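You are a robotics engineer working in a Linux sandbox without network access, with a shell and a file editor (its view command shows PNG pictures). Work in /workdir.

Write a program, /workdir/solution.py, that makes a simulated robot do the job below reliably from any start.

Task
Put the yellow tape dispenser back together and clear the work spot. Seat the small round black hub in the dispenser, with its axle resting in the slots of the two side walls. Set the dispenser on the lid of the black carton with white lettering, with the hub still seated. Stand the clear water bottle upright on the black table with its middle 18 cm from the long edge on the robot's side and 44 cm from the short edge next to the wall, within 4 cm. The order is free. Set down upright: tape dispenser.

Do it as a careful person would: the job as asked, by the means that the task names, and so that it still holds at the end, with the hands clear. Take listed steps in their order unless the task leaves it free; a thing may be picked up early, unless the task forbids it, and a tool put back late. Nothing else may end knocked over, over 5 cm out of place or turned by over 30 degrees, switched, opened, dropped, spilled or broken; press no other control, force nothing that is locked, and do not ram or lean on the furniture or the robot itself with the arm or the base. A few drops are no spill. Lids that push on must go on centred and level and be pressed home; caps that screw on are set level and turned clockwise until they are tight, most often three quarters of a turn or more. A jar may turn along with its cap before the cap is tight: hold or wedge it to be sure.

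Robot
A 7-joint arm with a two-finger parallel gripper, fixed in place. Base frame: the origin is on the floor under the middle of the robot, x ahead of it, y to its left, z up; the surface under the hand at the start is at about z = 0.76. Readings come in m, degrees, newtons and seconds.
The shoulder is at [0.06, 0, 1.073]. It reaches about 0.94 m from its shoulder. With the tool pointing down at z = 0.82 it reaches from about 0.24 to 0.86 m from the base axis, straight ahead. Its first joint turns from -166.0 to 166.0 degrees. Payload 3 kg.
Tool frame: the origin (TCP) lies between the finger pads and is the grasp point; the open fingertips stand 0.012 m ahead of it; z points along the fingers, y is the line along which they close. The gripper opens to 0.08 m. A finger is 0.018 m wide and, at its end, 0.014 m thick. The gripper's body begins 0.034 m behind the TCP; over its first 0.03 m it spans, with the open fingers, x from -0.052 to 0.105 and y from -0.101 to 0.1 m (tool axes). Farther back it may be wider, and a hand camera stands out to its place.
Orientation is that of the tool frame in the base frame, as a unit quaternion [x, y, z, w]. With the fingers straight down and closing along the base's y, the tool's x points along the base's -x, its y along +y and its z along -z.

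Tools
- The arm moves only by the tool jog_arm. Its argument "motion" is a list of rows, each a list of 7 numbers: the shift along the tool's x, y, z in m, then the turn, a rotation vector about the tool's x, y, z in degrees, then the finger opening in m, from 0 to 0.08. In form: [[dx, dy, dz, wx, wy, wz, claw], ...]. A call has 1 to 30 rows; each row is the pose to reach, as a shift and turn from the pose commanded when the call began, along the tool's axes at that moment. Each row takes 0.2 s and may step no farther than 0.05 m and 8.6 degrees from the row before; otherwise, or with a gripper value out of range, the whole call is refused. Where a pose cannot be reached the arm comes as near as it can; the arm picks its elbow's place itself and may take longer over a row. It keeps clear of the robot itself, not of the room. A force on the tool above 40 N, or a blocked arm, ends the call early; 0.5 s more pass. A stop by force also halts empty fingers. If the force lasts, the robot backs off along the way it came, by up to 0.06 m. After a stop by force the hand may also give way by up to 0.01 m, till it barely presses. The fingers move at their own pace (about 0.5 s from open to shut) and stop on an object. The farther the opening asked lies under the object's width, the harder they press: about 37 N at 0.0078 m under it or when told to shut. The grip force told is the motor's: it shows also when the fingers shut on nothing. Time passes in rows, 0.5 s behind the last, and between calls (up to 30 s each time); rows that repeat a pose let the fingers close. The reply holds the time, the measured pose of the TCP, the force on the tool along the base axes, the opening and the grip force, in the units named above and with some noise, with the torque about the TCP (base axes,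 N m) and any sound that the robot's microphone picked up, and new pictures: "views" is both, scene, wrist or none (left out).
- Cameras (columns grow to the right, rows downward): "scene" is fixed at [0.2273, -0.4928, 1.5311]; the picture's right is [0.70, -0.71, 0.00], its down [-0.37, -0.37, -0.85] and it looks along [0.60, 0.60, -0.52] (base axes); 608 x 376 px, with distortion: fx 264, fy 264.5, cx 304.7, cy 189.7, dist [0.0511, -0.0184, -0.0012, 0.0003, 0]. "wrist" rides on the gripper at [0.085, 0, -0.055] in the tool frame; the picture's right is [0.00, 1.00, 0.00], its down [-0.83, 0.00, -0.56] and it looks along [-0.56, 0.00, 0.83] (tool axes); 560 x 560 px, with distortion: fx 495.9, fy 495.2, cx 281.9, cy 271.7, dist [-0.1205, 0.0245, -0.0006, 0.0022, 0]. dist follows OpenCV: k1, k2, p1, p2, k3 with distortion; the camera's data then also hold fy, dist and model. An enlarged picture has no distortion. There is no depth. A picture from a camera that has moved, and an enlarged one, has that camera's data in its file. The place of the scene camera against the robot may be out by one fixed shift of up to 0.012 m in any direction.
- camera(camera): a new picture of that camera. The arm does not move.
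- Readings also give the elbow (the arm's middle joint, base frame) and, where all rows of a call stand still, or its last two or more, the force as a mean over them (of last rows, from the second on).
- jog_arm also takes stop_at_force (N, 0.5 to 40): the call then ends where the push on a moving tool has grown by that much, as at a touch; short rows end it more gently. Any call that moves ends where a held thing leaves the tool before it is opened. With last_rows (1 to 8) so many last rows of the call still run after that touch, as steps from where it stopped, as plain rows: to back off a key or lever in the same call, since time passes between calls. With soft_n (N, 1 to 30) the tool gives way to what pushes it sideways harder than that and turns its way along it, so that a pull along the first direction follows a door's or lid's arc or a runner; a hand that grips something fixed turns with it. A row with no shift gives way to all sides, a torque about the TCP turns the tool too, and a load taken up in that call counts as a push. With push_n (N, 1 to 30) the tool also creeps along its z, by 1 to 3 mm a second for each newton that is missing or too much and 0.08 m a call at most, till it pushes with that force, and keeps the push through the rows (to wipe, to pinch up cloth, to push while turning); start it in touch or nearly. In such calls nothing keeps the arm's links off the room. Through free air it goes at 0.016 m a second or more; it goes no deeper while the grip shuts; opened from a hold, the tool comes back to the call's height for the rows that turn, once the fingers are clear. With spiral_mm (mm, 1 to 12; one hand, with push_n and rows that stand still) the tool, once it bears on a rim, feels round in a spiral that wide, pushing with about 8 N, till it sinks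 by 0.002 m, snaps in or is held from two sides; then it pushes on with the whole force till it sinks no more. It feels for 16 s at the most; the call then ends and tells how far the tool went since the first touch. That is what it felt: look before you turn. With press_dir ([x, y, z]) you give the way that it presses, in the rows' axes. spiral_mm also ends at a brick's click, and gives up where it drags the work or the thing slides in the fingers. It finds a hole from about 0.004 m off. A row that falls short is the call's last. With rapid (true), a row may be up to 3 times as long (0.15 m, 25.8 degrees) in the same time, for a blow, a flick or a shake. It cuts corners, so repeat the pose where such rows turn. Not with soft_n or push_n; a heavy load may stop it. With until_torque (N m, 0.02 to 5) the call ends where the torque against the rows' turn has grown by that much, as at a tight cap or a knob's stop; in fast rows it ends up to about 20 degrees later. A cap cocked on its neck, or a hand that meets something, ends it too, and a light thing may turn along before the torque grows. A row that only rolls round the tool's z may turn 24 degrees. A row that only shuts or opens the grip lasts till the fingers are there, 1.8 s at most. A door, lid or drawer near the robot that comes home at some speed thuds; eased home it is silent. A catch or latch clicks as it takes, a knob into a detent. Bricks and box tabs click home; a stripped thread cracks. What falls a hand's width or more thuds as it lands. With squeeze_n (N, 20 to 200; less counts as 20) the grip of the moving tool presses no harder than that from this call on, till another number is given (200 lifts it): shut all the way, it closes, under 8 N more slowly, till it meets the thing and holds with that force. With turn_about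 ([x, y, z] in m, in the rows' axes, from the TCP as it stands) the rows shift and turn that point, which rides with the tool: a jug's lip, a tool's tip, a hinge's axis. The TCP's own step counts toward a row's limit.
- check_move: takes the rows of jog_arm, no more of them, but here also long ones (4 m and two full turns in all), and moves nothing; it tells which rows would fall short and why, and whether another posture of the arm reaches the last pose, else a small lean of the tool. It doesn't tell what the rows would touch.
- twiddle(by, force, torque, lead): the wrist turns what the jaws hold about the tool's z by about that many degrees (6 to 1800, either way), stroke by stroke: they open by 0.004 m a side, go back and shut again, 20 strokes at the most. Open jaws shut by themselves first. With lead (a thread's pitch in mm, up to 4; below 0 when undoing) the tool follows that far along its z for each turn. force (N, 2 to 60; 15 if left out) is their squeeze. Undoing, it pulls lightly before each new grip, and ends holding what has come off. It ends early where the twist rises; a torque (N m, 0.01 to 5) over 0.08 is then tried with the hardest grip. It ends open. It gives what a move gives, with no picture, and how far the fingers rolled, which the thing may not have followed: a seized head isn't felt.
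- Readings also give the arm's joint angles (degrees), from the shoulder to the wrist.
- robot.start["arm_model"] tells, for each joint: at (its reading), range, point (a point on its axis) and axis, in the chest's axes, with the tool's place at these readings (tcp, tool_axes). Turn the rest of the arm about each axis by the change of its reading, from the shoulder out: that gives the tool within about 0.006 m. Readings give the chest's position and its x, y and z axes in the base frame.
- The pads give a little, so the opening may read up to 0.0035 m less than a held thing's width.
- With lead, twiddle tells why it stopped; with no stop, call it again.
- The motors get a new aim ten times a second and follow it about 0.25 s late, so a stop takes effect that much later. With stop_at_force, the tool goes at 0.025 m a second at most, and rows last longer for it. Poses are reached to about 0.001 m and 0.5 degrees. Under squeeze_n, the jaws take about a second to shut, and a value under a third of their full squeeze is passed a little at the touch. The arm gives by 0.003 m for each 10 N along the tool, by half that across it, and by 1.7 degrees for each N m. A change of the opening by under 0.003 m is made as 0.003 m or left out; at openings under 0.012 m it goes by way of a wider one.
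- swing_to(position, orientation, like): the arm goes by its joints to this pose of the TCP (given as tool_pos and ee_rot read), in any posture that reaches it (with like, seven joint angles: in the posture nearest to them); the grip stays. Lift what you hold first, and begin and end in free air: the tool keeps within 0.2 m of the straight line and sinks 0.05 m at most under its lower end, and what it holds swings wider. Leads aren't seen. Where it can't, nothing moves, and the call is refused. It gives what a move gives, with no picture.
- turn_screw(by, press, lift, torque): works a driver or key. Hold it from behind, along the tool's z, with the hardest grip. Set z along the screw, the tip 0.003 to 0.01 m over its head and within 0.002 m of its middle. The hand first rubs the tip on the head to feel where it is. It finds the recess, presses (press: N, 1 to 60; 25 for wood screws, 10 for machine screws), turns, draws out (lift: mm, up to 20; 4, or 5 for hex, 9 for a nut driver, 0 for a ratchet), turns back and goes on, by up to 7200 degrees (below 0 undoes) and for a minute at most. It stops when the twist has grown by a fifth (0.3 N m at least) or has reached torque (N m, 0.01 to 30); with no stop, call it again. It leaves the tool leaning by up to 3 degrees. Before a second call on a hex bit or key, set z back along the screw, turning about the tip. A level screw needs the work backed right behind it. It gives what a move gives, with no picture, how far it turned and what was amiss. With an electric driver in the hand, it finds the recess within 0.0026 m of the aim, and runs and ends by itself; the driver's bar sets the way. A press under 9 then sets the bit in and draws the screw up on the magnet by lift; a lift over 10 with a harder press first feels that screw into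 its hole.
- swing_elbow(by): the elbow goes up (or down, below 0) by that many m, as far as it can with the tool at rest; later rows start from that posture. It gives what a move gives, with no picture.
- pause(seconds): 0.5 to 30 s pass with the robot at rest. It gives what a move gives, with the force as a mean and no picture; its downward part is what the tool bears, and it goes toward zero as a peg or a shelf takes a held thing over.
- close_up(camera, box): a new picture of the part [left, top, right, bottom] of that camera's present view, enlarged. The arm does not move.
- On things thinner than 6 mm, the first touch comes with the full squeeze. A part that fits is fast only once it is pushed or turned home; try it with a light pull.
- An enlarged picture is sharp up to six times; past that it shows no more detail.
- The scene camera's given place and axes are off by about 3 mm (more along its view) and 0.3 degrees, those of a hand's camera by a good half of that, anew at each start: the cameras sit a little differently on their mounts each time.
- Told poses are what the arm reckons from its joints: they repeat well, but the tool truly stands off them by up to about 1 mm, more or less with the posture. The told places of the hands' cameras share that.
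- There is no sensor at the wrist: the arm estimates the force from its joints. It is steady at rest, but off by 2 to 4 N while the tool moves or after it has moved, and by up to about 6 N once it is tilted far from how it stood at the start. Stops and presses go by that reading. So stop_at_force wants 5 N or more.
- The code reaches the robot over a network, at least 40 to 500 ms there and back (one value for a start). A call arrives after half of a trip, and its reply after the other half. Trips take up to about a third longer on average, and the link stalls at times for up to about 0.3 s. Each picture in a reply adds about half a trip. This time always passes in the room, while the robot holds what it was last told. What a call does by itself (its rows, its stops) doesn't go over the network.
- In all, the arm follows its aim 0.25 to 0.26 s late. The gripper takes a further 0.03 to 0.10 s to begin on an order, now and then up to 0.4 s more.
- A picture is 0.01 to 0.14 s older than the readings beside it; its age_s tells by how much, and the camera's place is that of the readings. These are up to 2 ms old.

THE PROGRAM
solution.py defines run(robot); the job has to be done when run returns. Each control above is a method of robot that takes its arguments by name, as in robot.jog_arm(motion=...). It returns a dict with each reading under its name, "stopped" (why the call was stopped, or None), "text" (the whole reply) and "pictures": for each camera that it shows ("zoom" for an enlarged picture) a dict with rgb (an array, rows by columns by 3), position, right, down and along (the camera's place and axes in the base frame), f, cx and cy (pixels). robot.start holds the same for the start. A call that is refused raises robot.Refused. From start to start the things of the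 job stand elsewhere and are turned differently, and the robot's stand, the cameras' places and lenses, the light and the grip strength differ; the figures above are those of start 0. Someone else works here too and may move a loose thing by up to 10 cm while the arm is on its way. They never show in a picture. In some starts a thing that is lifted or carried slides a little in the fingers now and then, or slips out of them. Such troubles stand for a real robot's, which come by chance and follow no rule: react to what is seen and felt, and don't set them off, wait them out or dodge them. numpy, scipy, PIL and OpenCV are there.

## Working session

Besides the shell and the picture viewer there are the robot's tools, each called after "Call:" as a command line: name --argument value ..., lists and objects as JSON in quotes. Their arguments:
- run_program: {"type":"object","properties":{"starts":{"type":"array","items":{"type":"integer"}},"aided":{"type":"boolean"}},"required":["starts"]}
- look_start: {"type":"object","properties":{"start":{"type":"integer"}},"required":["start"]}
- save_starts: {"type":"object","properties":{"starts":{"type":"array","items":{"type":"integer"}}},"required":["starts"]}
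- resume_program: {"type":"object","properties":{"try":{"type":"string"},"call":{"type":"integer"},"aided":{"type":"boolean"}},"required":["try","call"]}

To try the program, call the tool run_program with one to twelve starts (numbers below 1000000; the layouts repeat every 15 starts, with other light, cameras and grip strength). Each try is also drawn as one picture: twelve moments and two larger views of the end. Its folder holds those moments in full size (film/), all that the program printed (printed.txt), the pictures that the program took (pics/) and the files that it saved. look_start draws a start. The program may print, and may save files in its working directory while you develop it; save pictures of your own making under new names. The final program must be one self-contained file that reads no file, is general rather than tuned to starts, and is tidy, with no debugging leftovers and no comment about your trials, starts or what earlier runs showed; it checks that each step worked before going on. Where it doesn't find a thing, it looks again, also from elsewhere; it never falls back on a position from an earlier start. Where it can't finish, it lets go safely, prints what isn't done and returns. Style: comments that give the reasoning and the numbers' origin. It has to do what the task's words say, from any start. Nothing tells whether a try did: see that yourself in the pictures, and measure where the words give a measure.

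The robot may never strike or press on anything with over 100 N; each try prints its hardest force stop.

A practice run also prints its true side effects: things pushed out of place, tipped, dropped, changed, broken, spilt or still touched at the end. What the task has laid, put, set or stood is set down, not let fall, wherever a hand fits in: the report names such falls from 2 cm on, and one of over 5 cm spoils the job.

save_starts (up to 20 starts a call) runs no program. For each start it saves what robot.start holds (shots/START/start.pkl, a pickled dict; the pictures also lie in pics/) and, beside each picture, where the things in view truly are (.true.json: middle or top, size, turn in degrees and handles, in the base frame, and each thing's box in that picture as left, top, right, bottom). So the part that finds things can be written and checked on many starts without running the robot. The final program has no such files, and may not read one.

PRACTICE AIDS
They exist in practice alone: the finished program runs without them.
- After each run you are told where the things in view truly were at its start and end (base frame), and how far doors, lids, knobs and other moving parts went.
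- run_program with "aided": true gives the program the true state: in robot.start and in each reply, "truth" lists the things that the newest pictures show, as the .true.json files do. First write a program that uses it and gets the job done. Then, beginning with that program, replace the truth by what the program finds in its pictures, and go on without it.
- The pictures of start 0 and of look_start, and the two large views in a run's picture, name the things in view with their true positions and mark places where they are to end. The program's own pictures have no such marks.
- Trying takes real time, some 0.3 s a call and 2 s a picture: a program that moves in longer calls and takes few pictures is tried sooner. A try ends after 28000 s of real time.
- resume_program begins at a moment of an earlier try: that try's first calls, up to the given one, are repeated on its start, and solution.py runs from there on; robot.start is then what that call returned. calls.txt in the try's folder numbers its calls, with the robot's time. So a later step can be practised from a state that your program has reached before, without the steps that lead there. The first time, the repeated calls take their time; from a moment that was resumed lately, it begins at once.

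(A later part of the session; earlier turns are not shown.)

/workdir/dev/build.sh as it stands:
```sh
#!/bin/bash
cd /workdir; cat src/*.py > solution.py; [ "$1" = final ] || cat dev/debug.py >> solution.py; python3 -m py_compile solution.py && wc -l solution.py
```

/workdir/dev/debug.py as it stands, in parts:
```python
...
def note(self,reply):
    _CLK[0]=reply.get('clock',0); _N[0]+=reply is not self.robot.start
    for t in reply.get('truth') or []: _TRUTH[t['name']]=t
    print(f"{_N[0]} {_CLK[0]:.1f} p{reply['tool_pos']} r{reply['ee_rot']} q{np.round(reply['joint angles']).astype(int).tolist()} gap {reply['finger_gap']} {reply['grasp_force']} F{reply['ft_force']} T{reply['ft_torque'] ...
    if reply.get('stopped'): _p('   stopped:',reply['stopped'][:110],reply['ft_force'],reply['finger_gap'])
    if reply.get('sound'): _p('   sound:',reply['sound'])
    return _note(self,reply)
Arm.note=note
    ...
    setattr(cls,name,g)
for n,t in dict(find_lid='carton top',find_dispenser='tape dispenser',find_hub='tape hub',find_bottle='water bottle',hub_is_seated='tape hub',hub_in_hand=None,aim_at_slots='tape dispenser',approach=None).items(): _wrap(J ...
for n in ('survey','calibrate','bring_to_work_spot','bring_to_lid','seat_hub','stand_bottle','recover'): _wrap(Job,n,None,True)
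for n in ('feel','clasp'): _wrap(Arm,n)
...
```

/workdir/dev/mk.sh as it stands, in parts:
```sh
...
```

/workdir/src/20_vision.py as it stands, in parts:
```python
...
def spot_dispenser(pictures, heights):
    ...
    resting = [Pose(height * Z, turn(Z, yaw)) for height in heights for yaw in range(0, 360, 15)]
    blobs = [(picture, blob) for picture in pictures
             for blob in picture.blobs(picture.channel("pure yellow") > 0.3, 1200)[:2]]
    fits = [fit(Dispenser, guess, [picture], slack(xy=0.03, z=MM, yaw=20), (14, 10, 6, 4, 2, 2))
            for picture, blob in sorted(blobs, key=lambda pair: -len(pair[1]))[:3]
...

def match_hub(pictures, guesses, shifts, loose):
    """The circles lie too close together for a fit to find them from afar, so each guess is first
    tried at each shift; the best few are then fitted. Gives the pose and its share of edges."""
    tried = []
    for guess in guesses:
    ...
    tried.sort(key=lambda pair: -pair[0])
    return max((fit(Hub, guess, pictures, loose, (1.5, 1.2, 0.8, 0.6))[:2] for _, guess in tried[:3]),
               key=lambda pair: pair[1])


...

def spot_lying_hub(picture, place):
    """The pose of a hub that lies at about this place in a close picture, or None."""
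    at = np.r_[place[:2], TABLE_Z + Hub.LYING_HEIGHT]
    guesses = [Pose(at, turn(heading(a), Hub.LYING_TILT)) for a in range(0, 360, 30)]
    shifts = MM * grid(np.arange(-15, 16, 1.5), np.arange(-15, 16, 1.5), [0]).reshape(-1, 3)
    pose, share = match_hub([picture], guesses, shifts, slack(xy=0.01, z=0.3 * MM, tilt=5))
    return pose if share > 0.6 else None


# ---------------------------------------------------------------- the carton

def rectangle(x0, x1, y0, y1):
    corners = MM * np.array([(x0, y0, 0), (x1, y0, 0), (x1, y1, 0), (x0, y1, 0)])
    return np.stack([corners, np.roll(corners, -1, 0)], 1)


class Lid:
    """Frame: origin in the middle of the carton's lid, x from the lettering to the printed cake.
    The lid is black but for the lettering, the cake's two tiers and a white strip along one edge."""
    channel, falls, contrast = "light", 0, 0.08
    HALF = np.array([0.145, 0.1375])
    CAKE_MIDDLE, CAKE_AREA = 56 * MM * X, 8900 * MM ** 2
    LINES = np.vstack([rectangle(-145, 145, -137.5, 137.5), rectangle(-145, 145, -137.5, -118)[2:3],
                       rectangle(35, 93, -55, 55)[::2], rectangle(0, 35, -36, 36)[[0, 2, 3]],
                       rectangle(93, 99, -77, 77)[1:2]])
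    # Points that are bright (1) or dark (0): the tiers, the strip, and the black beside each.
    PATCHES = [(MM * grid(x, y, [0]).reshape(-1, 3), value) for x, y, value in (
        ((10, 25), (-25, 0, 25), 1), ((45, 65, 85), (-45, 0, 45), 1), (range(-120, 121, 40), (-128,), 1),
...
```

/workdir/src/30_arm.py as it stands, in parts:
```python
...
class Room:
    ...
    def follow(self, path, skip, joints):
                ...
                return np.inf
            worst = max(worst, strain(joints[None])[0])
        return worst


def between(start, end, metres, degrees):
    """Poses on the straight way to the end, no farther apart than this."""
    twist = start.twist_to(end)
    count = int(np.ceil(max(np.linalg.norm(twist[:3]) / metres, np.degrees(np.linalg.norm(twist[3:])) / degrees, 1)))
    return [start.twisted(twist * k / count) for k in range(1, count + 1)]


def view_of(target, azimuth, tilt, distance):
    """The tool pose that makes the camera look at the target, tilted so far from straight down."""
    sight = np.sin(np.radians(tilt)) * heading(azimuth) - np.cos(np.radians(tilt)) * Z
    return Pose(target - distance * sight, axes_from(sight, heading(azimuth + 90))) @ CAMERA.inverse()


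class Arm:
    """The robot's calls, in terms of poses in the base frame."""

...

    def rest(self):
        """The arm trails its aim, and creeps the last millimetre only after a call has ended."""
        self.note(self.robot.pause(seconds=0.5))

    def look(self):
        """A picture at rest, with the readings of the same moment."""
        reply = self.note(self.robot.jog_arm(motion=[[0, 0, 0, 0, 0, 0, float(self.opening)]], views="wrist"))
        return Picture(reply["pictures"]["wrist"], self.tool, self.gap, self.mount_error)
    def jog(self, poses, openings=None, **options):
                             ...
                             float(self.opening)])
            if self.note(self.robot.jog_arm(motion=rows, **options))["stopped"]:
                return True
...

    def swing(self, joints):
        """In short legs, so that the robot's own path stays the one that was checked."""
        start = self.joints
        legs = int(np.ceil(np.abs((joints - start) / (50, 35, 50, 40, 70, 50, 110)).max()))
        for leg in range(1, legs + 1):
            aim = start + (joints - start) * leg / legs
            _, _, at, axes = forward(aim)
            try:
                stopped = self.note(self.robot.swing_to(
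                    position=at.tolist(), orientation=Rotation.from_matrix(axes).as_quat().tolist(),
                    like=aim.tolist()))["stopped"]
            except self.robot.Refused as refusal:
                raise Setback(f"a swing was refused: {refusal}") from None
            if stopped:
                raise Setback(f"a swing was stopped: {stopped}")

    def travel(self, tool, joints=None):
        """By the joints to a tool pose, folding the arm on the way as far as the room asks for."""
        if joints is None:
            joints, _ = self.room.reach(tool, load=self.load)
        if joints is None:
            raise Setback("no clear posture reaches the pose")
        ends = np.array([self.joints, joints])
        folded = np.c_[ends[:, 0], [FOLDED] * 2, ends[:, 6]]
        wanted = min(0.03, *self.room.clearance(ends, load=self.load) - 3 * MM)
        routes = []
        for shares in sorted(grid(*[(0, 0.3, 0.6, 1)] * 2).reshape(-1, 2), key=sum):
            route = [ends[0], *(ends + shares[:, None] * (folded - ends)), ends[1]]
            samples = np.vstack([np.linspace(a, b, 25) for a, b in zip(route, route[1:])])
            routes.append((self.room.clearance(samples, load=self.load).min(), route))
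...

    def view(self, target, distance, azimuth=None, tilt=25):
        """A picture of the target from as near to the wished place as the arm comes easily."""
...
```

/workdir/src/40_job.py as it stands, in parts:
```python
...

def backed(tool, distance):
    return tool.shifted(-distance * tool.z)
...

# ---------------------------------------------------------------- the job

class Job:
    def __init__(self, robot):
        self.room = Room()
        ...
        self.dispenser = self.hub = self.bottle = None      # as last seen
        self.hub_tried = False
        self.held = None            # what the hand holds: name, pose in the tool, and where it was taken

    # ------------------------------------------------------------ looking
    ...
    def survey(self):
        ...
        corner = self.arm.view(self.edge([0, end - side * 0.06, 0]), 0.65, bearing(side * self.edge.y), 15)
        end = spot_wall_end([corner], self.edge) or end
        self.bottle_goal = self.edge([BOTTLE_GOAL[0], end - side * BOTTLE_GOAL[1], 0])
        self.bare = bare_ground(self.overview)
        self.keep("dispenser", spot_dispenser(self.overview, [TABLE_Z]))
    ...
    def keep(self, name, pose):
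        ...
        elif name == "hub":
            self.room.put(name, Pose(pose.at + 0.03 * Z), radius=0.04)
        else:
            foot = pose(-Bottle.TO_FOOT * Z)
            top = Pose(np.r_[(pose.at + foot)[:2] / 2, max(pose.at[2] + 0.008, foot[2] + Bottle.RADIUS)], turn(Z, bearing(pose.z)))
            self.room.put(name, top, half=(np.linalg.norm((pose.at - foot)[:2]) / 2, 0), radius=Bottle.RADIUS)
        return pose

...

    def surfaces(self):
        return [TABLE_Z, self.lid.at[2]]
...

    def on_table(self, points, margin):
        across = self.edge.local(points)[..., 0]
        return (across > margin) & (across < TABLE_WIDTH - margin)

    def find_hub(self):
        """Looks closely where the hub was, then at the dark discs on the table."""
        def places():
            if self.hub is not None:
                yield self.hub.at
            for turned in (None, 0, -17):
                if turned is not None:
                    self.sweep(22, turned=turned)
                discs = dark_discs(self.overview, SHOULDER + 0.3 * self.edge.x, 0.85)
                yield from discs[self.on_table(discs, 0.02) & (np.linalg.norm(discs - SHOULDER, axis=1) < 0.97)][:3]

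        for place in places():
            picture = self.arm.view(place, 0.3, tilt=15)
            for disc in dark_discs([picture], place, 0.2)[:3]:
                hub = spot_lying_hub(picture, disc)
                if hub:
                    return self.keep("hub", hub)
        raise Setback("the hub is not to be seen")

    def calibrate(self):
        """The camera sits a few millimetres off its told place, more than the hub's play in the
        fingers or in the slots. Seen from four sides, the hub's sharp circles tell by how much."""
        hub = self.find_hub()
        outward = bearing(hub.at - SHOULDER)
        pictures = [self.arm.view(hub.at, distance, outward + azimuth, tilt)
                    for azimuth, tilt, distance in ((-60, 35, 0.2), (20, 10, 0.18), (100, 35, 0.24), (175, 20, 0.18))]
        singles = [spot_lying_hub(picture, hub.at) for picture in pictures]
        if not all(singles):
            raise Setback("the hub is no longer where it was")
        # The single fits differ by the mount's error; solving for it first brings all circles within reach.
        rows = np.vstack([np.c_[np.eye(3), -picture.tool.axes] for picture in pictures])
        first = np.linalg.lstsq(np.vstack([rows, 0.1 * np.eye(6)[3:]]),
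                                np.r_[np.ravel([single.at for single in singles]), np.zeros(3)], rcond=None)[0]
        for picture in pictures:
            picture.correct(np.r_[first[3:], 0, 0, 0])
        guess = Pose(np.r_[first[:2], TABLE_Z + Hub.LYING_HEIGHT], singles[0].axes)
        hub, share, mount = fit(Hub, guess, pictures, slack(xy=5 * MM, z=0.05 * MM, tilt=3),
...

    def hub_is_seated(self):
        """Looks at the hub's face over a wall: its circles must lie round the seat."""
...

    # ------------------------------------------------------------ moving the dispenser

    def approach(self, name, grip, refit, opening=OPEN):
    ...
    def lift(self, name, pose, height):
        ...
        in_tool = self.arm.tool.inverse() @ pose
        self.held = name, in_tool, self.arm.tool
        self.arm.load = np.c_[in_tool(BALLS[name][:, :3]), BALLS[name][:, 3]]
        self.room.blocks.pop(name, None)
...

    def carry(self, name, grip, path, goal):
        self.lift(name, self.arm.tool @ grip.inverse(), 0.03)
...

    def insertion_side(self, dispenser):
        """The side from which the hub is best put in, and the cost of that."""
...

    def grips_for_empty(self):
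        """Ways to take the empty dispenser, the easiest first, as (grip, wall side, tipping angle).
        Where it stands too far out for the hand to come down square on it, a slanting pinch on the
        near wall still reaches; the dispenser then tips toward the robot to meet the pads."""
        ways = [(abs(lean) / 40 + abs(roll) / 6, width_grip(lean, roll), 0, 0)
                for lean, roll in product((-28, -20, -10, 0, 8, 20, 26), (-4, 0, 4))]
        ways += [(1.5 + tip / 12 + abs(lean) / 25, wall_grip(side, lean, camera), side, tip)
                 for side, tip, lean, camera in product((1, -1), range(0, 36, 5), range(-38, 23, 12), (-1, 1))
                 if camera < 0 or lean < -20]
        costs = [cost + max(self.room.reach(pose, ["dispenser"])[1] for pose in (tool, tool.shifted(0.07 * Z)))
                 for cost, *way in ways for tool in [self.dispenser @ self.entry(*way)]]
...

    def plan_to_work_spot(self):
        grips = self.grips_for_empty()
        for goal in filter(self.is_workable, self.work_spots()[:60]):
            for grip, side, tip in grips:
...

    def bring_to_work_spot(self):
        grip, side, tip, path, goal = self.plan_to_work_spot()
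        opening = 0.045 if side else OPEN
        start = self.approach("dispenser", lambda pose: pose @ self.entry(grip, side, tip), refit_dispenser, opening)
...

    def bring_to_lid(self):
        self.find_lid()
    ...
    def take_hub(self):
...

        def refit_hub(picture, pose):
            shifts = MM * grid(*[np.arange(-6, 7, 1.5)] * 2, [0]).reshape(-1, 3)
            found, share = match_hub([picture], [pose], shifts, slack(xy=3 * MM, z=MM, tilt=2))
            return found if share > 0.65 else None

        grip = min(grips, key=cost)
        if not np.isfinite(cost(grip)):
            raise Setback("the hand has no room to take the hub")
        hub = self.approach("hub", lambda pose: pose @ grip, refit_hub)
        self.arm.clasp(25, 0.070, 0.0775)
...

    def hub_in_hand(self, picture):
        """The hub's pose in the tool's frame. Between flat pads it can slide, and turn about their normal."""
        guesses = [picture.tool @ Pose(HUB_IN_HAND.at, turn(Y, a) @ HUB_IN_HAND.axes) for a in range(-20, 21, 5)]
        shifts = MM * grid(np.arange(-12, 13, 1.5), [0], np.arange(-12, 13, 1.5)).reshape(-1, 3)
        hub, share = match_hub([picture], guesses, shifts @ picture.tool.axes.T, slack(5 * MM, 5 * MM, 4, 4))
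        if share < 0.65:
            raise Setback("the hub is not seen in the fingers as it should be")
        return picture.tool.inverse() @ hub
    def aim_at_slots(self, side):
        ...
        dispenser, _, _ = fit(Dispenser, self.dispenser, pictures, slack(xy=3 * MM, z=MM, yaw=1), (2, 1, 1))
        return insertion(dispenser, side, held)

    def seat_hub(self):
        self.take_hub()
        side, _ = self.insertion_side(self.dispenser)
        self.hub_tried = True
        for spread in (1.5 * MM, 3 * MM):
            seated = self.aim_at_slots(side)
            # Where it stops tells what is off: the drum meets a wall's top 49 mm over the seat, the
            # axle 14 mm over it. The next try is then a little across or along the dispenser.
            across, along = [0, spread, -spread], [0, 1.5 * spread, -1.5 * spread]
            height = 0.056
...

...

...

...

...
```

```bash
cd /workdir && cp -r src src_bak_$(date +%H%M) && python3 - <<'E'
import re
def sub(path, old, new, count=1):
    s=open(path).read()
    assert s.count(old)>=1, (path, old[:60])
    assert count!=1 or s.count(old)==1, (path, old[:60], s.count(old))
    open(path,'w').write(s.replace(old,new))

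V='src/20_vision.py'
sub(V,'''    blobs = [(picture, blob) for picture in pictures
             for blob in picture.blobs(picture.channel("pure yellow") > 0.3, 1200)[:2]]
''','''    blobs = []
    for picture in pictures:
        # Pale highlights cut through the yellow, so narrow gaps are closed.
        yellow = cv2.morphologyEx(np.uint8(picture.channel("pure yellow") > 0.3), cv2.MORPH_CLOSE, np.ones((17, 17)))
        blobs += [(picture, blob) for blob in picture.blobs(yellow > 0, 1200)[:2]]
''')
sub(V,'''def spot_lying_hub(picture, place):
    """The pose of a hub that lies at about this place in a close picture, or None."""
    at = np.r_[place[:2], TABLE_Z + Hub.LYING_HEIGHT]
    guesses = [Pose(at, turn(heading(a), Hub.LYING_TILT)) for a in range(0, 360, 30)]
    shifts = MM * grid(np.arange(-15, 16, 1.5), np.arange(-15, 16, 1.5), [0]).reshape(-1, 3)
    pose, share = match_hub([picture], guesses, shifts, slack(xy=0.01, z=0.3 * MM, tilt=5))
    return pose if share > 0.6 else None
''','''def spot_lying_hub(picture, place):
    """The pose of a hub that lies at about this place in a close picture, or None."""
    at = np.r_[place[:2], TABLE_Z + Hub.LYING_HEIGHT]
    guesses = [Pose(at, turn(heading(a), Hub.LYING_TILT)) for a in range(0, 360, 30)]
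    return match_hub([picture], guesses, shifts_within(15, 15, 0), slack(xy=0.01, z=0.3 * MM, tilt=5), 0.6)


def spot_standing_hub(picture, place):
    """The same for a hub that stands on its rim, with a face turned more or less to the camera."""
    at = np.r_[place[:2], TABLE_Z + Hub.RADIUS]
    facing = bearing(picture.eye - at)
    guesses = [Pose(at, axes_from(heading(facing + a), Z)) for a in range(-55, 56, 5)]
    return match_hub([picture], guesses, shifts_within(21, 21, 0), slack(xy=0.01, z=0.5 * MM, tilt=1, yaw=5), 0.7)


def spot_hub_in(picture, dispenser):
    """The pose of a hub between the dispenser's walls, or None. If its axle has missed the slots,
    it rests on the walls' tops, up to 16 mm higher and up to 33 mm along them."""
    hide_dispenser(picture)
    guess = Pose(dispenser(Dispenser.SEAT + 7.5 * MM * Z), axes_from(dispenser.y, Z))
    shifts = shifts_within(33, 1.5, 9) @ dispenser.axes.T
    return match_hub([picture], [guess], shifts, slack(MM, MM, 2, 2), 0.6)


def hide_dispenser(picture):
    picture.hidden |= cv2.dilate(np.uint8(picture.channel("pure yellow") > 0.2), np.ones((3, 3)))
''')
sub(V,'''def match_hub(pictures, guesses, shifts, loose):
    """The circles lie too close together for a fit to find them from afar, so each guess is first
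    tried at each shift; the best few are then fitted. Gives the pose and its share of edges."""
''','''def shifts_within(*spans):
    """Shifts up to these spans (mm) along x, y and z, closer together than the hub's circles."""
    return MM * grid(*(np.arange(-span, span + 0.1, 1.5) for span in spans)).reshape(-1, 3)


def match_hub(pictures, guesses, shifts, loose, least_share):
    """The circles lie too close together for a fit to find them from afar, so each guess is first
    tried at each shift; the best few are then fitted. Gives the pose, or None."""
''')
sub(V,'''    return max((fit(Hub, guess, pictures, loose, (1.5, 1.2, 0.8, 0.6))[:2] for _, guess in tried[:3]),
               key=lambda pair: pair[1])
''','''    return best_of([fit(Hub, guess, pictures, loose, (1.5, 1.2, 0.8, 0.6)) for _, guess in tried[:3]], least_share)
''')

A='src/30_arm.py'
s=open(A).read()
a=s.index('    def swing(self, joints):'); b=s.index('    def view(self, target')
s=s[:a]+'''    def swing(self, joints):
        """In short legs, so that the robot's own path stays the one that was checked."""
        start = self.joints
        legs = int(np.ceil(np.abs((joints - start) / (50, 35, 50, 40, 70, 50, 110)).max()))
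        for leg in range(1, legs + 1):
            aim = start + (joints - start) * leg / legs
            _, _, at, axes = forward(aim)
            stopped = self.call(self.robot.swing_to, position=at.tolist(), like=aim.tolist(),
                                orientation=Rotation.from_matrix(axes).as_quat().tolist())["stopped"]
            if stopped:
                raise Setback(f"a swing was stopped: {stopped}")

    def travel(self, tool, joints=None):
        """By the joints to a tool pose. A hand that is hemmed in rises straight up first."""
        if joints is None:
            joints, _ = self.room.reach(tool, load=self.load)
        if joints is None:
            raise Setback("no clear posture reaches the pose")
        route = self.room.route(self.joints, joints, self.load)
        if route is None:
            self.glide(self.tool.shifted(0.1 * Z))
            route = self.room.route(self.joints, joints, self.load)
        if route is None:
            raise Setback("no clear way leads to the pose")
        for before, aim in zip(route, route[1:]):
            if np.abs(aim - before).max() > 0.5:
                self.swing(aim)

'''+s[b:]
s=s.replace('''            worst = max(worst, strain(joints[None])[0])
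        return worst
''','''            worst = max(worst, strain(joints[None])[0])
        return worst

    def route(self, start, end, load):
        """Postures that lead from start to end, folded as far as it takes to keep 3 cm of room, or
        as much as there is at the ends. None if even the best way would touch something."""
        ends = np.array([start, end])
        folded = np.c_[ends[:, 0], [FOLDED] * 2, ends[:, 6]]
        wanted = min(0.03, *self.clearance(ends, load=load) - 3 * MM)
        best = (min(wanted, 0), None)
        for shares in sorted(grid(*[(0, 0.3, 0.6, 1)] * 2).reshape(-1, 2), key=sum):
            route = [start, *(ends + shares[:, None] * (folded - ends)), end]
            gap = self.clearance(np.vstack([np.linspace(a, b, 25) for a, b in zip(route, route[1:])]), load=load).min()
            if gap >= wanted:
                return route
            if gap > best[0]:
                best = gap, route
        return best[1]
''')
s=s.replace('''    def rest(self):
        """The arm trails its aim, and creeps the last millimetre only after a call has ended."""
        self.note(self.robot.pause(seconds=0.5))
''','''    def call(self, control, **arguments):
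        try:
            return self.note(control(**arguments))
        except self.robot.Refused as refusal:
            raise Setback(f"a move was refused: {refusal}") from None

    def rest(self):
        """The arm trails its aim, and creeps the last millimetre only after a call has ended."""
        self.call(self.robot.pause, seconds=0.5)
''')
s=s.replace('''reply = self.note(self.robot.jog_arm(motion=[[0, 0, 0, 0, 0, 0, float(self.opening)]], views="wrist"))''','''reply = self.call(self.robot.jog_arm, motion=[[0, 0, 0, 0, 0, 0, float(self.opening)]], views="wrist")''')
s=s.replace('''if self.note(self.robot.jog_arm(motion=rows, **options))["stopped"]:''','''if self.call(self.robot.jog_arm, motion=rows, **options)["stopped"]:''')
open(A,'w').write(s)

J='src/40_job.py'
sub(J,'''        self.hub_tried = False
        self.held = None            # what the hand holds: name, pose in the tool, and where it was taken
''','''        self.wall_end = None        # the table's end at the wall, along the near edge
        self.hub_taken = False
        self.held = None            # what the hand holds: its name and its pose in the tool
        self.way_back = None        # the tool's poses from where that was taken
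        self.fallen = set()         # things that have slipped out and not been set down since
''')
sub(J,'''        end = spot_wall_end([corner], self.edge) or end
        self.bottle_goal = self.edge([BOTTLE_GOAL[0], end - side * BOTTLE_GOAL[1], 0])
''','''        self.wall_end = spot_wall_end([corner], self.edge) or end
        self.bottle_goal = self.edge([BOTTLE_GOAL[0], self.wall_end - side * BOTTLE_GOAL[1], 0])
''')
sub(J,'''            self.room.put(name, Pose(pose.at + 0.03 * Z), radius=0.04)
        else:
            foot = pose(-Bottle.TO_FOOT * Z)
            top = Pose(np.r_[(pose.at + foot)[:2] / 2, max(pose.at[2] + 0.008, foot[2] + Bottle.RADIUS)], turn(Z, bearing(pose.z)))
            self.room.put(name, top, half=(np.linalg.norm((pose.at - foot)[:2]) / 2, 0), radius=Bottle.RADIUS)
''','''            self.room.put(name, Pose(pose.at + Hub.RADIUS * Z), radius=0.04)
        else:
            foot = pose(-Bottle.TO_FOOT * Z)
            top = np.r_[(pose.at + foot)[:2] / 2, max(pose.at[2] + 0.008, foot[2] + Bottle.RADIUS)]
            self.room.put(name, Pose(top, turn(Z, bearing(pose.z))),
                          half=(np.linalg.norm((pose.at - foot)[:2]) / 2, 0), radius=Bottle.RADIUS)
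''')
s=open(J).read()
a=s.index('    def surfaces(self):'); b=s.index('    def calibrate(self):')
s=s[:a]+'''    def on_table(self, points, margin):
        across, along, _ = self.edge.local(points).T
        return ((across > margin) & (across < TABLE_WIDTH - margin)
                & ((self.wall_end - along) * np.sign(self.wall_end) > margin))

    def surface_under(self, point):
        over_lid = (np.abs(self.lid.local(point)[:2]) < Lid.HALF).all() and point[2] > self.lid.at[2] - 0.02
        return self.lid.at[2] if over_lid else TABLE_Z

    def find(self, name, spot, view):
        """Looks closely where the thing was, or else all round, until a view aimed at it shows it."""
        for _ in range(4):
            rough = self.keep(name, getattr(self, name) or self.search(f"the {name}", spot))
            found = self.keep(name, spot([view(rough)]))
            if found and np.linalg.norm(found.at - rough.at) < 0.05:
                return found
        raise Setback(f"the {name} is not recognised")

    def find_dispenser(self):
        def spot(pictures):
            pose = spot_dispenser(pictures, [TABLE_Z, self.lid.at[2]])
            if pose and self.on_table(pose.at, 0) and abs(self.surface_under(pose.at + Z) - pose.at[2]) < 0.01:
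                return pose

        return self.find("dispenser", spot, lambda pose: self.arm.view(pose(Dispenser.MIDDLE), 0.36, tilt=30))

    def find_bottle(self):
        def view(pose):
            band = pose(-Bottle.TO_BAND * Z)
            return self.arm.view(pose.at, 0.33) if pose.z[2] > 0.5 else self.arm.view(band, 0.45, tilt=10)

        return self.find("bottle", spot_bottle, view)

    def find_hub(self):
        """Looks closely where the hub was, then at the dark discs on the table. One that has been
        dropped may stand on its rim, and then shows its circles only to a slanting view."""
        def places():
            if self.hub is not None:
                yield np.r_[self.hub.at[:2], TABLE_Z + Hub.LYING_HEIGHT]
            for turned in (None, 0, -17):
                if turned is not None:
                    self.sweep(22, turned=turned)
                discs = dark_discs(self.overview, SHOULDER + 0.3 * self.edge.x, 0.85)
                yield from discs[self.on_table(discs, 0.02) & (np.linalg.norm(discs - SHOULDER, axis=1) < 0.97)][:3]

        def sightings(place):
            picture = self.arm.view(place, 0.3, tilt=15)
            discs = dark_discs([picture], place, 0.2)[:3]
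            yield from (spot_lying_hub(picture, disc) for disc in discs)
            for disc, azimuth in product(discs[:1] if self.hub_taken else (), (0, 60, -60)):
                yield spot_standing_hub(self.arm.view(disc, 0.28, bearing(disc - SHOULDER) + azimuth, 50), disc)

        for place in places():
            for hub in filter(None, sightings(place)):
                return self.keep("hub", hub)
        raise Setback("the hub is not to be seen")

'''+s[b:]
a=s.index('    def hub_is_seated(self):'); b=s.index('    # ------------------------------------------------------------ moving the dispenser')
s=s[:a]+'''    def find_hub_in_dispenser(self):
        """Looks for the hub's face over one wall, then over the other. Gives its pose in the
        dispenser's frame, or None."""
        outward = heading(bearing(self.dispenser.at - SHOULDER))
        for side in sorted((self.dispenser.y, -self.dispenser.y), key=lambda side: -side @ outward):
            picture = self.arm.view(self.dispenser(Dispenser.SEAT), 0.3, bearing(side + 0.7 * outward), 50)
            dispenser, share, _ = fit(Dispenser, self.dispenser, [picture], slack(xy=0.01, z=MM, yaw=5), (6, 4, 2, 1))
            if share < 0.5:
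                raise Setback("the dispenser is no longer where it was")
            hub = spot_hub_in(picture, dispenser)
            if hub:
                self.hub = hub
                self.room.blocks.pop("hub", None)
                return dispenser.inverse() @ hub

'''+s[b:]
s=s.replace('''    # ------------------------------------------------------------ moving the dispenser
''','''    # ------------------------------------------------------------ taking and setting down
''')
s=s.replace('''        self.held = name, in_tool, self.arm.tool
''','''        self.held, self.way_back = (name, in_tool), [self.arm.tool]
''')
a=s.index('    def carry(self, name, grip, path, goal):'); b=s.index('    def insertion_side(self, dispenser):')
s=s[:a]+'''    def carry(self, name, grip, path, goal, lift=0.03):
        self.lift(name, self.arm.tool @ grip.inverse(), lift)
        self.way_back += path
        self.arm.glide(*path)
        if not self.lower(goal @ grip):
            raise Setback(f"the {name} did not come to rest at the height where it should")
        self.release()
        self.keep(name, goal)

    def lower(self, tool):
        """Lowers what is held; tells whether its weight was taken over about at this pose. The dispenser
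        weighs 10 N; for the light things the force is the least that the arm tells from its own noise."""
        self.arm.glide(tool.shifted(0.03 * Z))
        self.arm.rest()
        touched = self.arm.feel(tool.shifted(-0.015 * Z), 14 if self.held[0] == "dispenser" else 6, near=0.021)
        return touched and self.arm.tool.at[2] < tool.at[2] + 0.025

    def release(self):
        """Opens by degrees, so that a thing that stands on an edge settles gently, and backs away."""
        if self.held:
            self.fallen.discard(self.held[0])
        self.held = None
        self.arm.spread(min(self.arm.gap + 0.024, OPEN))
        self.arm.glide(backed(self.arm.tool, 0.03), step=0.008)
        self.arm.glide(backed(self.arm.tool, 0.05))

    # ------------------------------------------------------------ the dispenser

'''+s[b:]
s=s.replace('''    def grips_for_empty(self):
        """Ways to take the empty dispenser, the easiest first, as (grip, wall side, tipping angle).
        Where it stands too far out for the hand to come down square on it, a slanting pinch on the
        near wall still reaches; the dispenser then tips toward the robot to meet the pads."""
        ways = [(abs(lean) / 40 + abs(roll) / 6, width_grip(lean, roll), 0, 0)
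                for lean, roll in product((-28, -20, -10, 0, 8, 20, 26), (-4, 0, 4))]
        ways += [(1.5 + tip / 12 + abs(lean) / 25, wall_grip(side, lean, camera), side, tip)
                 for side, tip, lean, camera in product((1, -1), range(0, 36, 5), range(-38, 23, 12), (-1, 1))
                 if camera < 0 or lean < -20]
''','''    def dispenser_grips(self, empty):
        """Ways to take the dispenser, the easiest first, as (grip, wall side, tipping angle).
        Where it stands too far out for the hand to come down square on it, a slanting pinch on the
        near wall still reaches; the dispenser then tips toward the robot to meet the pads."""
        ways = [(abs(lean) / 40 + abs(roll) / 6, width_grip(lean, roll), 0, 0)
                for lean, roll in product((-28, -20, -10, 0, 8, 20, 26), (-4, 0, 4)) if empty or lean >= 20]
        ways += [(1.5 + tip / 12 + abs(lean) / 25, wall_grip(side, lean, camera), side, tip)
                 for side, tip, lean, camera in product((1, -1), range(0, 36, 5), range(-38, 23, 12), (-1, 1))
                 if empty and (camera < 0 or lean < -20)]
''')
s=s.replace('''    def plan_to_work_spot(self):
        grips = self.grips_for_empty()
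''','''    def plan_to_work_spot(self, empty):
        grips = self.dispenser_grips(empty)
''')
s=s.replace('''    def bring_to_work_spot(self):
        grip, side, tip, path, goal = self.plan_to_work_spot()
''','''    def bring_to_work_spot(self, empty):
        grip, side, tip, path, goal = self.plan_to_work_spot(empty)
''')
a=s.index('    def bring_to_lid(self):'); b=s.index('    def hub_in_hand(self, picture):')
s=s[:a]+'''    def bring_to_lid(self, grip, path, goal):
        self.approach("dispenser", lambda pose: pose @ grip, refit_dispenser)
        self.arm.clasp(200, 0.060, 0.070)
        self.carry("dispenser", grip, path, goal)

    # ------------------------------------------------------------ the hub

    def hub_grip(self, skip):
        """The best grip on the hub from either face, in its frame; None if the hand has no room."""
        def cost(grip):
            tool = self.hub @ grip
            # Both fingers clear the table best when they close along a level line.
            return (8 * abs(tool.y[2]) + 3 * tool.z[2] + self.room.reach(tool, skip)[1]
                    + self.room.reach(backed(tool, 0.09), skip[1:])[1])

        grips = [Pose(np.zeros(3), turn(X, face) @ turn(Z, a)) @ HUB_IN_HAND.inverse()
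                 for face, a in product((0, 180), range(0, 360, 10))]
        grip = min((grip for grip in grips if (self.hub @ grip).z[2] < -0.3), key=cost)
        return grip if np.isfinite(cost(grip)) else None

    def take_hub(self, grip):
        hub = self.approach("hub", lambda pose: pose @ grip, refit_hub)
        self.arm.clasp(25, 0.070, 0.0775)
        self.hub_taken = True
        self.lift("hub", hub, 0.08)

'''+s[b:]
s=s.replace('''        shifts = MM * grid(np.arange(-12, 13, 1.5), [0], np.arange(-12, 13, 1.5)).reshape(-1, 3)
        hub, share = match_hub([picture], guesses, shifts @ picture.tool.axes.T, slack(5 * MM, 5 * MM, 4, 4))
        if share < 0.65:
''','''        shifts = shifts_within(15, 0, 15) @ picture.tool.axes.T
        hub = match_hub([picture], guesses, shifts, slack(5 * MM, 5 * MM, 4, 4), 0.65)
        if hub is None:
''')
s=s.replace('''        return insertion(dispenser, side, held)

    def seat_hub(self):''','''        # Across the walls is the line of sight; by touch, the gap's middle lies 1.1 mm farther than it looks.
        return insertion(dispenser, side, held).shifted(-1.1 * MM * side * dispenser.y)

    def seat_hub(self):''')
a=s.index('    def seat_hub(self):')
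s=s[:a]+'''    def seat_hub(self):
        """The held hub has 1.3 mm of play across the walls and 2 mm along them. If it lands on a wall,
        14 mm or more above its seat, it is lifted and tried that much aside."""
        side, _ = self.insertion_side(self.dispenser)
        for spread in (MM, 2 * MM):
            seated = self.aim_at_slots(side)
            height = 0.056      # with the drum just above the walls
            for along, across in ((0, 0), (0, 1.3), (0, -1.3), (2, 0), (-2, 0)):
                aim = seated.shifted(spread * (along * self.dispenser.x + across * self.dispenser.y))
                self.arm.settle(aim.shifted(height * Z))
                self.arm.feel(aim.shifted(-4 * MM * Z), 7, near=9 * MM)
                stop = self.arm.tool.at[2] - seated.at[2]
                if stop < 7 * MM:
                    self.hub = self.arm.tool @ self.held[1]
                    self.release()
                    return
                height = max(stop + 6 * MM, 0.024)
                self.arm.glide(aim.shifted(height * Z), step=0.01)
            self.arm.glide(seated.shifted(0.085 * Z), step=0.015)
        raise Setback("the hub does not go down into the slots")

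    # ------------------------------------------------------------ the bottle

    def move_bottle(self, start, grip, path, goal, lift):
        """Carries it by the cap, which is stiff, and from which it hangs upright by itself."""
        self.approach("bottle", lambda pose: Pose(pose.at, start.axes) @ grip, partial(refit, Bottle))
        self.arm.clasp(20, 0.026, 0.035)
        self.carry("bottle", grip, path, goal, lift)

    def plan_to_stand(self):
        """Start, grip, path and goal for the upright bottle, which may be taken and left at any turn."""
        def ranked(at, grip):
            poses = [Pose(at, turn(Z, yaw)) for yaw in range(0, 360, 15)]
            costs = [max(self.room.reach(tool, ["bottle"])[1] for tool in (pose @ grip, backed(pose @ grip, 0.09)))
                     for pose in poses]
            return [(costs[k], poses[k]) for k in np.argsort(costs)[:5] if np.isfinite(costs[k])]

        plans = []
        for lean in (-35, -20, -10, 0, 10, 20, 35):
            grip = cap_grip(lean)
            pairs = product(ranked(self.bottle.at, grip), ranked(self.bottle_goal + Bottle.TO_FOOT * Z, grip))
            plans += [(a + b + angle(start.x, goal.x) / 200 + abs(lean) / 60, start, grip, goal)
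                      for (a, start), (b, goal) in pairs]
        for _, start, grip, goal in sorted(plans, key=lambda plan: plan[0])[:25]:
            path = self.plan_carry("bottle", start, goal, grip, [0.035])
            if path:
                return start, grip, path, goal
        raise Setback("no way is found to carry the bottle")

    def plan_to_raise(self):
        """The same for a lying bottle: it is swung up about the edge of its foot, just off the table."""
        start = Pose(self.bottle.at, axes_from(self.bottle.z * [1, 1, 0], Z))
        edge = start @ Pose([-Bottle.RADIUS, 0, -Bottle.TO_FOOT])
        arc = [edge @ Pose(np.zeros(3), turn(Y, a)) @ edge.inverse() @ start for a in range(0, 91, 6)]
        plans = []
        for grip in (cap_grip(lean, camera) for lean, camera in product((45, 60, 75), (1, -1))):
            joints, cost = self.room.reach(backed(start @ grip, 0.09), ["bottle"])
            path = [pose.shifted(4 * MM * Z) @ grip for pose in arc]
            if joints is not None:
                plans.append((cost + self.room.follow([*path, backed(path[-1], 0.08)], ["bottle"], joints), grip, path))
        cost, grip, path = min(plans, key=lambda plan: plan[0], default=(np.inf, None, None))
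        if not np.isfinite(cost):
            raise Setback("no way is found to raise the bottle")
        return start, grip, path, arc[-1]

    # ------------------------------------------------------------ the whole

    def prepare(self):
        if self.lid is None or self.bottle_goal is None:
            self.survey()
        self.calibrate()
        return True

    def work_on_dispenser(self):
        """Looks how dispenser and hub stand and does the next thing that is missing; True once nothing is."""
        dispenser = self.find_dispenser()
        inside = self.find_hub_in_dispenser() if self.hub_taken else None
        if inside and np.linalg.norm(inside.at - Dispenser.SEAT) < 4 * MM and "hub" not in self.fallen:
            on_lid = dispenser.at[2] > TABLE_Z + 0.01
            if on_lid and margin_on(self.lid, dispenser) > 0 and "dispenser" not in self.fallen:
                return True
            if not on_lid:
                self.find_lid()
            plan = self.plan_to_lid(dispenser)
            if plan:
                self.bring_to_lid(*plan)
            elif on_lid and margin_on(self.lid, dispenser) > -0.02:
                return True     # it stands firm, and the hand can't get at it to do better
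            else:
                self.bring_to_work_spot(empty=False)
            return False
        if not inside:
            self.find_hub()
        grip = self.hub_grip(["hub", "dispenser"] if inside else ["hub"])
        if grip and (inside or self.is_workable(dispenser)):
            self.take_hub(grip)
            self.seat_hub()
        else:
            self.bring_to_work_spot(empty=not inside)
        return False

    def work_on_bottle(self):
        bottle = self.find_bottle()
        if bottle.z[2] < 0.5:
            self.move_bottle(*self.plan_to_raise(), lift=4 * MM)
        elif np.linalg.norm((bottle.at - self.bottle_goal)[:2]) > 0.02 or "bottle" in self.fallen:
            self.move_bottle(*self.plan_to_stand(), lift=0.03)
        else:
            return True
        return False

    def recover(self):
        """Frees the hand. What it holds goes back the way it came, or, if that has failed too, is set
        down where it is. What it has lost is taken to lie under it, until a look tells more."""
        if self.held is None:
            if self.room.clearance(self.arm.joints)[0] < 0.015:
                self.release()
            return
        name, in_tool = self.held
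        lost = self.arm.load_width is None
        if self.way_back and not lost:
            (origin, *path), self.way_back = self.way_back, None
            if path:
                self.arm.glide(*path[np.argmin([np.linalg.norm(pose.at - self.arm.tool.at) for pose in path])::-1])
            else:
                self.arm.glide(self.arm.tool.shifted(0.06 * Z), step=0.015)
                self.arm.travel(origin.shifted(0.08 * Z))
            self.lower(origin)
        elif not lost:
            self.lower(self.landed(name, self.arm.tool @ in_tool) @ in_tool.inverse())
        self.keep(name, self.landed(name, self.arm.tool @ in_tool))
        self.release()
        if lost:
            self.fallen.add(name)

    def landed(self, name, pose):
        """The pose of a thing after it has sunk straight down onto the table or the lid."""
        lowest = pose(BALLS[name][:, :3])[:, 2].min() - BALLS[name][0, 3] + PADDING[name]
        return pose.shifted((self.surface_under(pose.at) - lowest) * Z)

    def persist(self, work, attempts):
        """Calls work until it tells that all is done. After a setback the hand is freed first."""
        upset = False
        for attempt in range(attempts + 2):
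            try:
                if upset:
                    self.recover()
                upset = False
                if attempt < attempts and work():
                    return True
            except Setback as setback:
                print("Setback:", setback)
                self.arm.setbacks += 1
                upset = True
        return False

    def run(self):
        """The bottle comes last, since the elbow passes low over its goal on the way to the carton.
        It starts next to the carton, so after any trouble with it both are looked at once more."""
        dispenser_done = bottle_done = False
        for _ in range(2 if self.persist(self.prepare, 5) else 0):
            dispenser_done = self.persist(self.work_on_dispenser, 14)
            setbacks = self.arm.setbacks
            bottle_done = self.persist(self.work_on_bottle, 8)
            if self.arm.setbacks == setbacks:
                break
        if not dispenser_done:
            print("Not done: the dispenser does not stand on the lid with its hub seated.")
        if not bottle_done:
            print("Not done: the bottle does not stand at its place.")


def run(robot):
    Job(robot).run()
'''
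s=s.replace('''def backed(tool, distance):''','''def cap_grip(lean, camera=1):
    """The tool in the bottle's frame, across the cap and a little low on it."""
    return Pose(-2 * MM * Z, turn(Y, lean) @ axes_from(-Z, camera * X))


def backed(tool, distance):''')
s=s.replace('''

# ---------------------------------------------------------------- the job
''','''

def refit_hub(picture, pose):
    hide_dispenser(picture)
    return match_hub([picture], [pose], shifts_within(6, 6, 0), slack(xy=3 * MM, z=MM, tilt=2, yaw=2), 0.65)


# ---------------------------------------------------------------- the job
''')
s=s.replace('''    def landed(self, name, pose):
        """The pose of a thing after it has sunk straight down onto the table or the lid."""
        lowest = pose(BALLS[name][:, :3])[:, 2].min() - BALLS[name][0, 3] + PADDING[name]
        return pose.shifted((self.surface_under(pose.at) - lowest) * Z)
''','''    def landed(self, name, pose):
        """The pose of a thing after it has sunk straight down onto the table or the lid."""
        body = {"hub": Hub.BODY, "dispenser": Dispenser.FOOT,
                "bottle": Bottle.RADIUS * ring(8) - Bottle.TO_FOOT * Z}[name]
        return pose.shifted((self.surface_under(pose.at) - pose(body)[:, 2].min()) * Z)
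''')
open(J,'w').write(s)

D='dev/debug.py'
s=open(D).read()
s=s.replace("hub_is_seated='tape hub'","find_hub_in_dispenser='tape hub'").replace("'seat_hub','stand_bottle','recover'","'take_hub','seat_hub','move_bottle','recover'")
s=s.replace("    for t in reply.get('truth') or []: _TRUTH[t['name']]=t\n","""    for t in reply.get('truth') or []:
        o=_TRUTH.get(t['name']); _TRUTH[t['name']]=t
        c=lambda t: np.array(t.get('centre',t.get('top',[0,0,0])))
        if o and np.linalg.norm(c(o)-c(t))>0.012 and t['name'] in ('tape hub','tape dispenser','water bottle','carton top','red bucket','birthday candle pack') and not self.load_width: _p('   (moved',t['name'],c(o),'->',c(t),t.get('yaw'),t.get('tilt'),')')
""")
open(D,'w').write(s)
E
dev/build.sh; cat dev/plan.py dev/t6.py
```

```text
1596 solution.py
from lib import *
import functools
DISP={0:(.795,-.095,171),1:(.843,.099,-83),2:(.948,-.049,-7),3:(.648,-.637,-58),4:(.891,-.069,-114),5:(.876,.024,-16),6:(.873,.135,-180),7:(.894,.193,-5),8:(.85,.151,-13),9:(.909,-.08,-19),10:(.896,.192,115),11:(.521,-.618,57),12:(.898,-.059,-123),13:(.843,.169,-172),14:(.877,.022,176)}
HUB={0:(.565,-.065),1:(.565,-.115),2:(.565,-.165),3:(.354,-.445),4:(.615,-.065),5:(.565,-.015),6:(.565,-.165),7:(.615,-.015),8:(.565,-.115),9:(.565,-.165),10:(.565,-.115),11:(.389,-.481),12:(.615,-.065),13:(.565,-.015),14:(.565,-.015)}
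def world(k):
    A=turn(Z,-45 if k in (3,11) else 0); return Pose(np.r_[HUB[k],0]-A@[.565,-.065,0],A)
class Stub:
    start=pickle.load(open('/workdir/shots/0/start.pkl','rb'))
    class Refused(Exception): pass
@functools.lru_cache(None)
def bare0():
    return bare_ground(load_run('/workdir/runs/013_start15')[:6])
def make(k):
    W=world(k); j=Job(Stub); r=j.room
    j.edge=W@Pose([.225,0,.76]); r.put('wall',W@Pose([.225,.6355+1.05,3]),half=(9,1)); b=W([.406,.453,0])
    r.put("bucket", Pose(np.r_[b[:2], BUCKET_RIM + 0.015]), radius=BUCKET_RADIUS + 0.005); r.put("knob", Pose(np.r_[b[:2], BUCKET_TOP]), radius=0.03)
    j.lid=W@Pose([.719,.546,1.034]); r.put('carton',j.lid,half=Lid.HALF); j.bottle_goal=W([.405,.1955,.76])
    x,y,a=DISP[k]; j.keep("dispenser", Pose([x,y,.76],turn(Z,a-90))); j.keep("hub", W@Pose([.565,-.065,.7812],turn(heading(120),12.8))); j.keep("bottle", W@Pose([.722,.361,.992]))
    j.bare=map_coordinates(bare0(),np.moveaxis((W.local(GROUND)-GROUND[0,0])[...,:2]/CELL,-1,0),order=1)
    return j
from plan import *
from multiprocessing import Pool
def one(k):
    t=time.time(); j=make(k); j.places_on_lid=j.rate_places_on_lid(); o=f'L{k} rate {time.time()-t:.1f}s '
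    f=lambda p:f'{(p.at[:2]*1e3).round()} {bearing(p.x):.0f}'
    ok=j.is_workable(j.dispenser); o+=f'inplace {ok} '
    if not ok:
        try:
            grip,side,tip,path,goal=j.plan_to_work_spot(); o+=f'| side {side} tip {tip} lean {np.degrees(np.arcsin(-grip.z[0])):.0f} roll {np.degrees(np.arcsin(grip.z[1])):.0f} h {(path[-1]@grip.inverse()).at[2]:.3f} n{len(path)} spot {f(goal)} r{np.linalg.norm((goal.at-SHOULDER)[:2]):.2f} '; j.keep('dispenser',goal)
        except Setback as e: return o+str(e)
    o+=f'ins {j.insertion_side(j.dispenser)[1]:.1f} '
    j.room.blocks.pop('hub'); grip,path,goal=j.plan_to_lid(j.dispenser); l=j.lid.inverse()@goal
    o+=f'| lid {f(l)} tip {angle(goal.z,Z):.0f} lean {np.degrees(np.arcsin(-grip.z[0])):.0f} margin {margin_on(j.lid,goal)*1e3:.0f} n{len(path)} q0 {j.room.reach(j.dispenser@grip,["dispenser"])[0].round()} q1 {j.room.reach(path[-1],["dispenser"])[0].round()} {time.time()-t:.0f}s'
    return o
if __name__=='__main__':
    np.set_printoptions(suppress=True); bare0()
    with Pool(4) as p:
        for o in p.imap(one,[int(a) for a in sys.argv[1:]] or range(15)): print(o,flush=True)
```

```bash
cd /workdir && sed -i 's/j.plan_to_work_spot()/j.plan_to_work_spot(True)/' dev/t6.py && sed -i "s/j.edge=W@Pose(\[.225,0,.76\]);/j.edge=W@Pose([.225,0,.76]); j.wall_end=.6355;/" dev/plan.py && cat > dev/drop.sh <<'E'
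#!/bin/bash
# dev/drop.sh du dv dz : from 022_start46 call 92, drop the hub at that offset from the seat, then recover
cd /workdir; dev/mk.sh <<EE
def run(robot):
    job=Job(robot); arm=job.arm; arm.opening=0
    arm.mount_error=np.r_[np.array([-0.64,0.18,-1.61])*MM,np.radians([0.08,0.37,0.08])]
    d=Pose([.5579,-.3365,.76],turn(Z,146)); job.keep('dispenser',d)
    arm.glide(arm.tool.shifted(MM*($1*d.x+$2*d.y+($3-85)*Z)))
    arm.rest(); arm.jog([arm.tool]*4,[0.08]*4); arm.rest(); arm.glide(arm.tool.shifted(0.1*Z))
    job.survey(); job.hub_taken=True; job.fallen.add('hub'); job.hub=Pose(d(Dispenser.SEAT))
    def work():
        f=job.find_lid
        def stop(): raise SystemExit
        job.find_lid=stop
        try: return job.work_on_dispenser()
        except SystemExit: return True
    print(job.persist(work,6))
EE
E
chmod +x dev/drop.sh; dev/drop.sh 8 0 85
```

```text
(no output)
```

Call:
resume_program --try "022_start46" --call 92 --aided true

```text
start 46: the program ran to its end; ended at 264 s after 72 calls; force stops 0; side effects: none; picture: runs/032_start46/film.png
truly, at the start (base frame, m): tape hub middle [0.565, -0.115, 0.781], turned 120.0 degrees; dispenser hub seat top [0.876, 0.103, 0.796], turned -83.0 degrees; tape dispenser middle [0.843, 0.099, 0.811], turned -83.0 degrees; carton top top [0.719, 0.498, 1.034], turned 90.0 degrees; water bottle middle [0.722, 0.311, 0.878], turned 38.0 degrees; black work table top [0.61, -0.237, 0.76], turned 90.0 degrees; bucket lid middle [0.406, 0.403, 1.038], turned 90.0 degrees; red bucket middle [0.406, 0.403, 0.888], turned 90.0 degrees
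truly, at the end (base frame, m): tape hub middle [0.586, -0.356, 0.833], turned -34.0 degrees; dispenser hub seat top [0.586, -0.355, 0.796], turned -124.0 degrees; tape dispenser middle [0.558, -0.337, 0.811], turned -124.0 degrees; black work table top [0.61, -0.237, 0.76], turned 90.0 degrees; rear old tape scrap middle [0.59, -0.403, 0.79], turned 146.0 degrees; spare flowered rag middle [0.763, -0.521, 0.767], its own corners [[0.777, -0.379, 0.761], [0.705, -0.529, 0.762], [0.742, -0.659, 0.762], [0.795, -0.506, 0.785]], 41% lying open; large purple rag middle [0.715, -0.64, 0.774], its own corners [[0.751, -0.474, 0.775], [0.621, -0.649, 0.76], [0.701, -0.791, 0.767], [0.787, -0.639, 0.766]], 31% lying open
truly, parts that move: carton lid turns from 0 (shut) to 115 (open) degrees: -0 at the start, -0 to -0 on the way, -0 at the end
True
```

```bash
cd /workdir && cut -c1-200 $(ls -d runs/* | tail -1)/log.txt; dev/drop.sh 0 10 85
```

```text
[ 155.6 #3]    (moved tape hub [ 0.578 -0.35   0.917] -> [ 0.564 -0.341  0.842] -34.0 90 )
[ 158.4 #5] > survey
[ 186.1 #24]   find_lid [ 718.7  496.3 1032.8] az-0.1 zt0.0@122 | true [0.719, 0.498, 1.034] 90.0 None  shares[0.61, 0.31, 0.44, 0.86, 0.86, 0.87]
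[ 186.1 #24]   survey None  
[ 193.8 #27]   find_dispenser [ 556.3 -335.8  760.3] az146.1 zt0.0@99 | true [0.558, -0.337, 0.811] -124.0 0  shares[0.96, 0.68, 0.96, 0.68, 0.14]
[ 197.7 #29]   find_hub_in_dispenser [-7.9  1.2 84. ] az-90.0 zt89.3@90 | true [0.564, -0.341, 0.842] -34.0 90  shares[0.85, 0.95]
[ 197.7 #29] > take_hub
[ 220.3 #45]   feel False  | q[ -52   32   12  110   35   49 -124] gap 0.08 F[0.6 0.  0.6] z 0.8492 shares[0.97, 0.92]
[ 220.3 #45]   approach [ 563.8 -340.5  843.3] az57.9 zt90.0@-124  
[ 223.5 #47]   clasp None  | q[ -52   32   12  110   35   49 -124] gap 0.0741 F[0.2 0.5 0.8] z 0.8491
[ 225.5 #48]   take_hub None  
[ 225.5 #48] > seat_hub
[ 228.1 #50]   hub_in_hand [0.4 0.9 6.1] az89.7 zt122.5@-0   shares[0.98, 0.97, 0.98]
[ 228.1 #50]   refit Dispenser [ 557.3 -337.2  760. ] az146.1 zt0.0@42 shares[0.92]
[ 231.1 #52]   hub_in_hand [0.6 1.1 6.1] az89.8 zt122.4@-0   shares[0.98, 0.98, 0.98]
[ 231.1 #52]   refit Dispenser [ 557.5 -336.3  760. ] az146.0 zt0.0@41 shares[0.99]
[ 231.1 #52]   aim_at_slots [ 585.  -357.6  838. ] az-124.2 zt147.6@56 | true [0.558, -0.336, 0.811] -124.0 0  shares[0.93]
[ 243.2 #60]    stopped: stopped in row 21: the force on the tool changed by as much as was asked; the commanded pose now lies on the r [-0.8, -0.1, 2.5] 0.0741
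[ 244.3 #61]   feel True  | q[ -51   37   11  103   34   50 -122] gap 0.0741 F[-0.5 -0.1  2. ] z 0.8396
[ 248.7 #64]   seat_hub None  
[ 254.0 #67]   find_dispenser [ 556.3 -335.9  759.8] az145.9 zt0.0@100 | true [0.558, -0.337, 0.811] -124.0 0  shares[0.94, 0.68, 0.94]
[ 264.3 #72]   find_hub_in_dispenser [-35.1  -1.4  72.6] az89.5 zt90.0@90 | true [0.586, -0.356, 0.833] -34.0 90  shares[0.84, 0.19, 0.84, 0.9]
```

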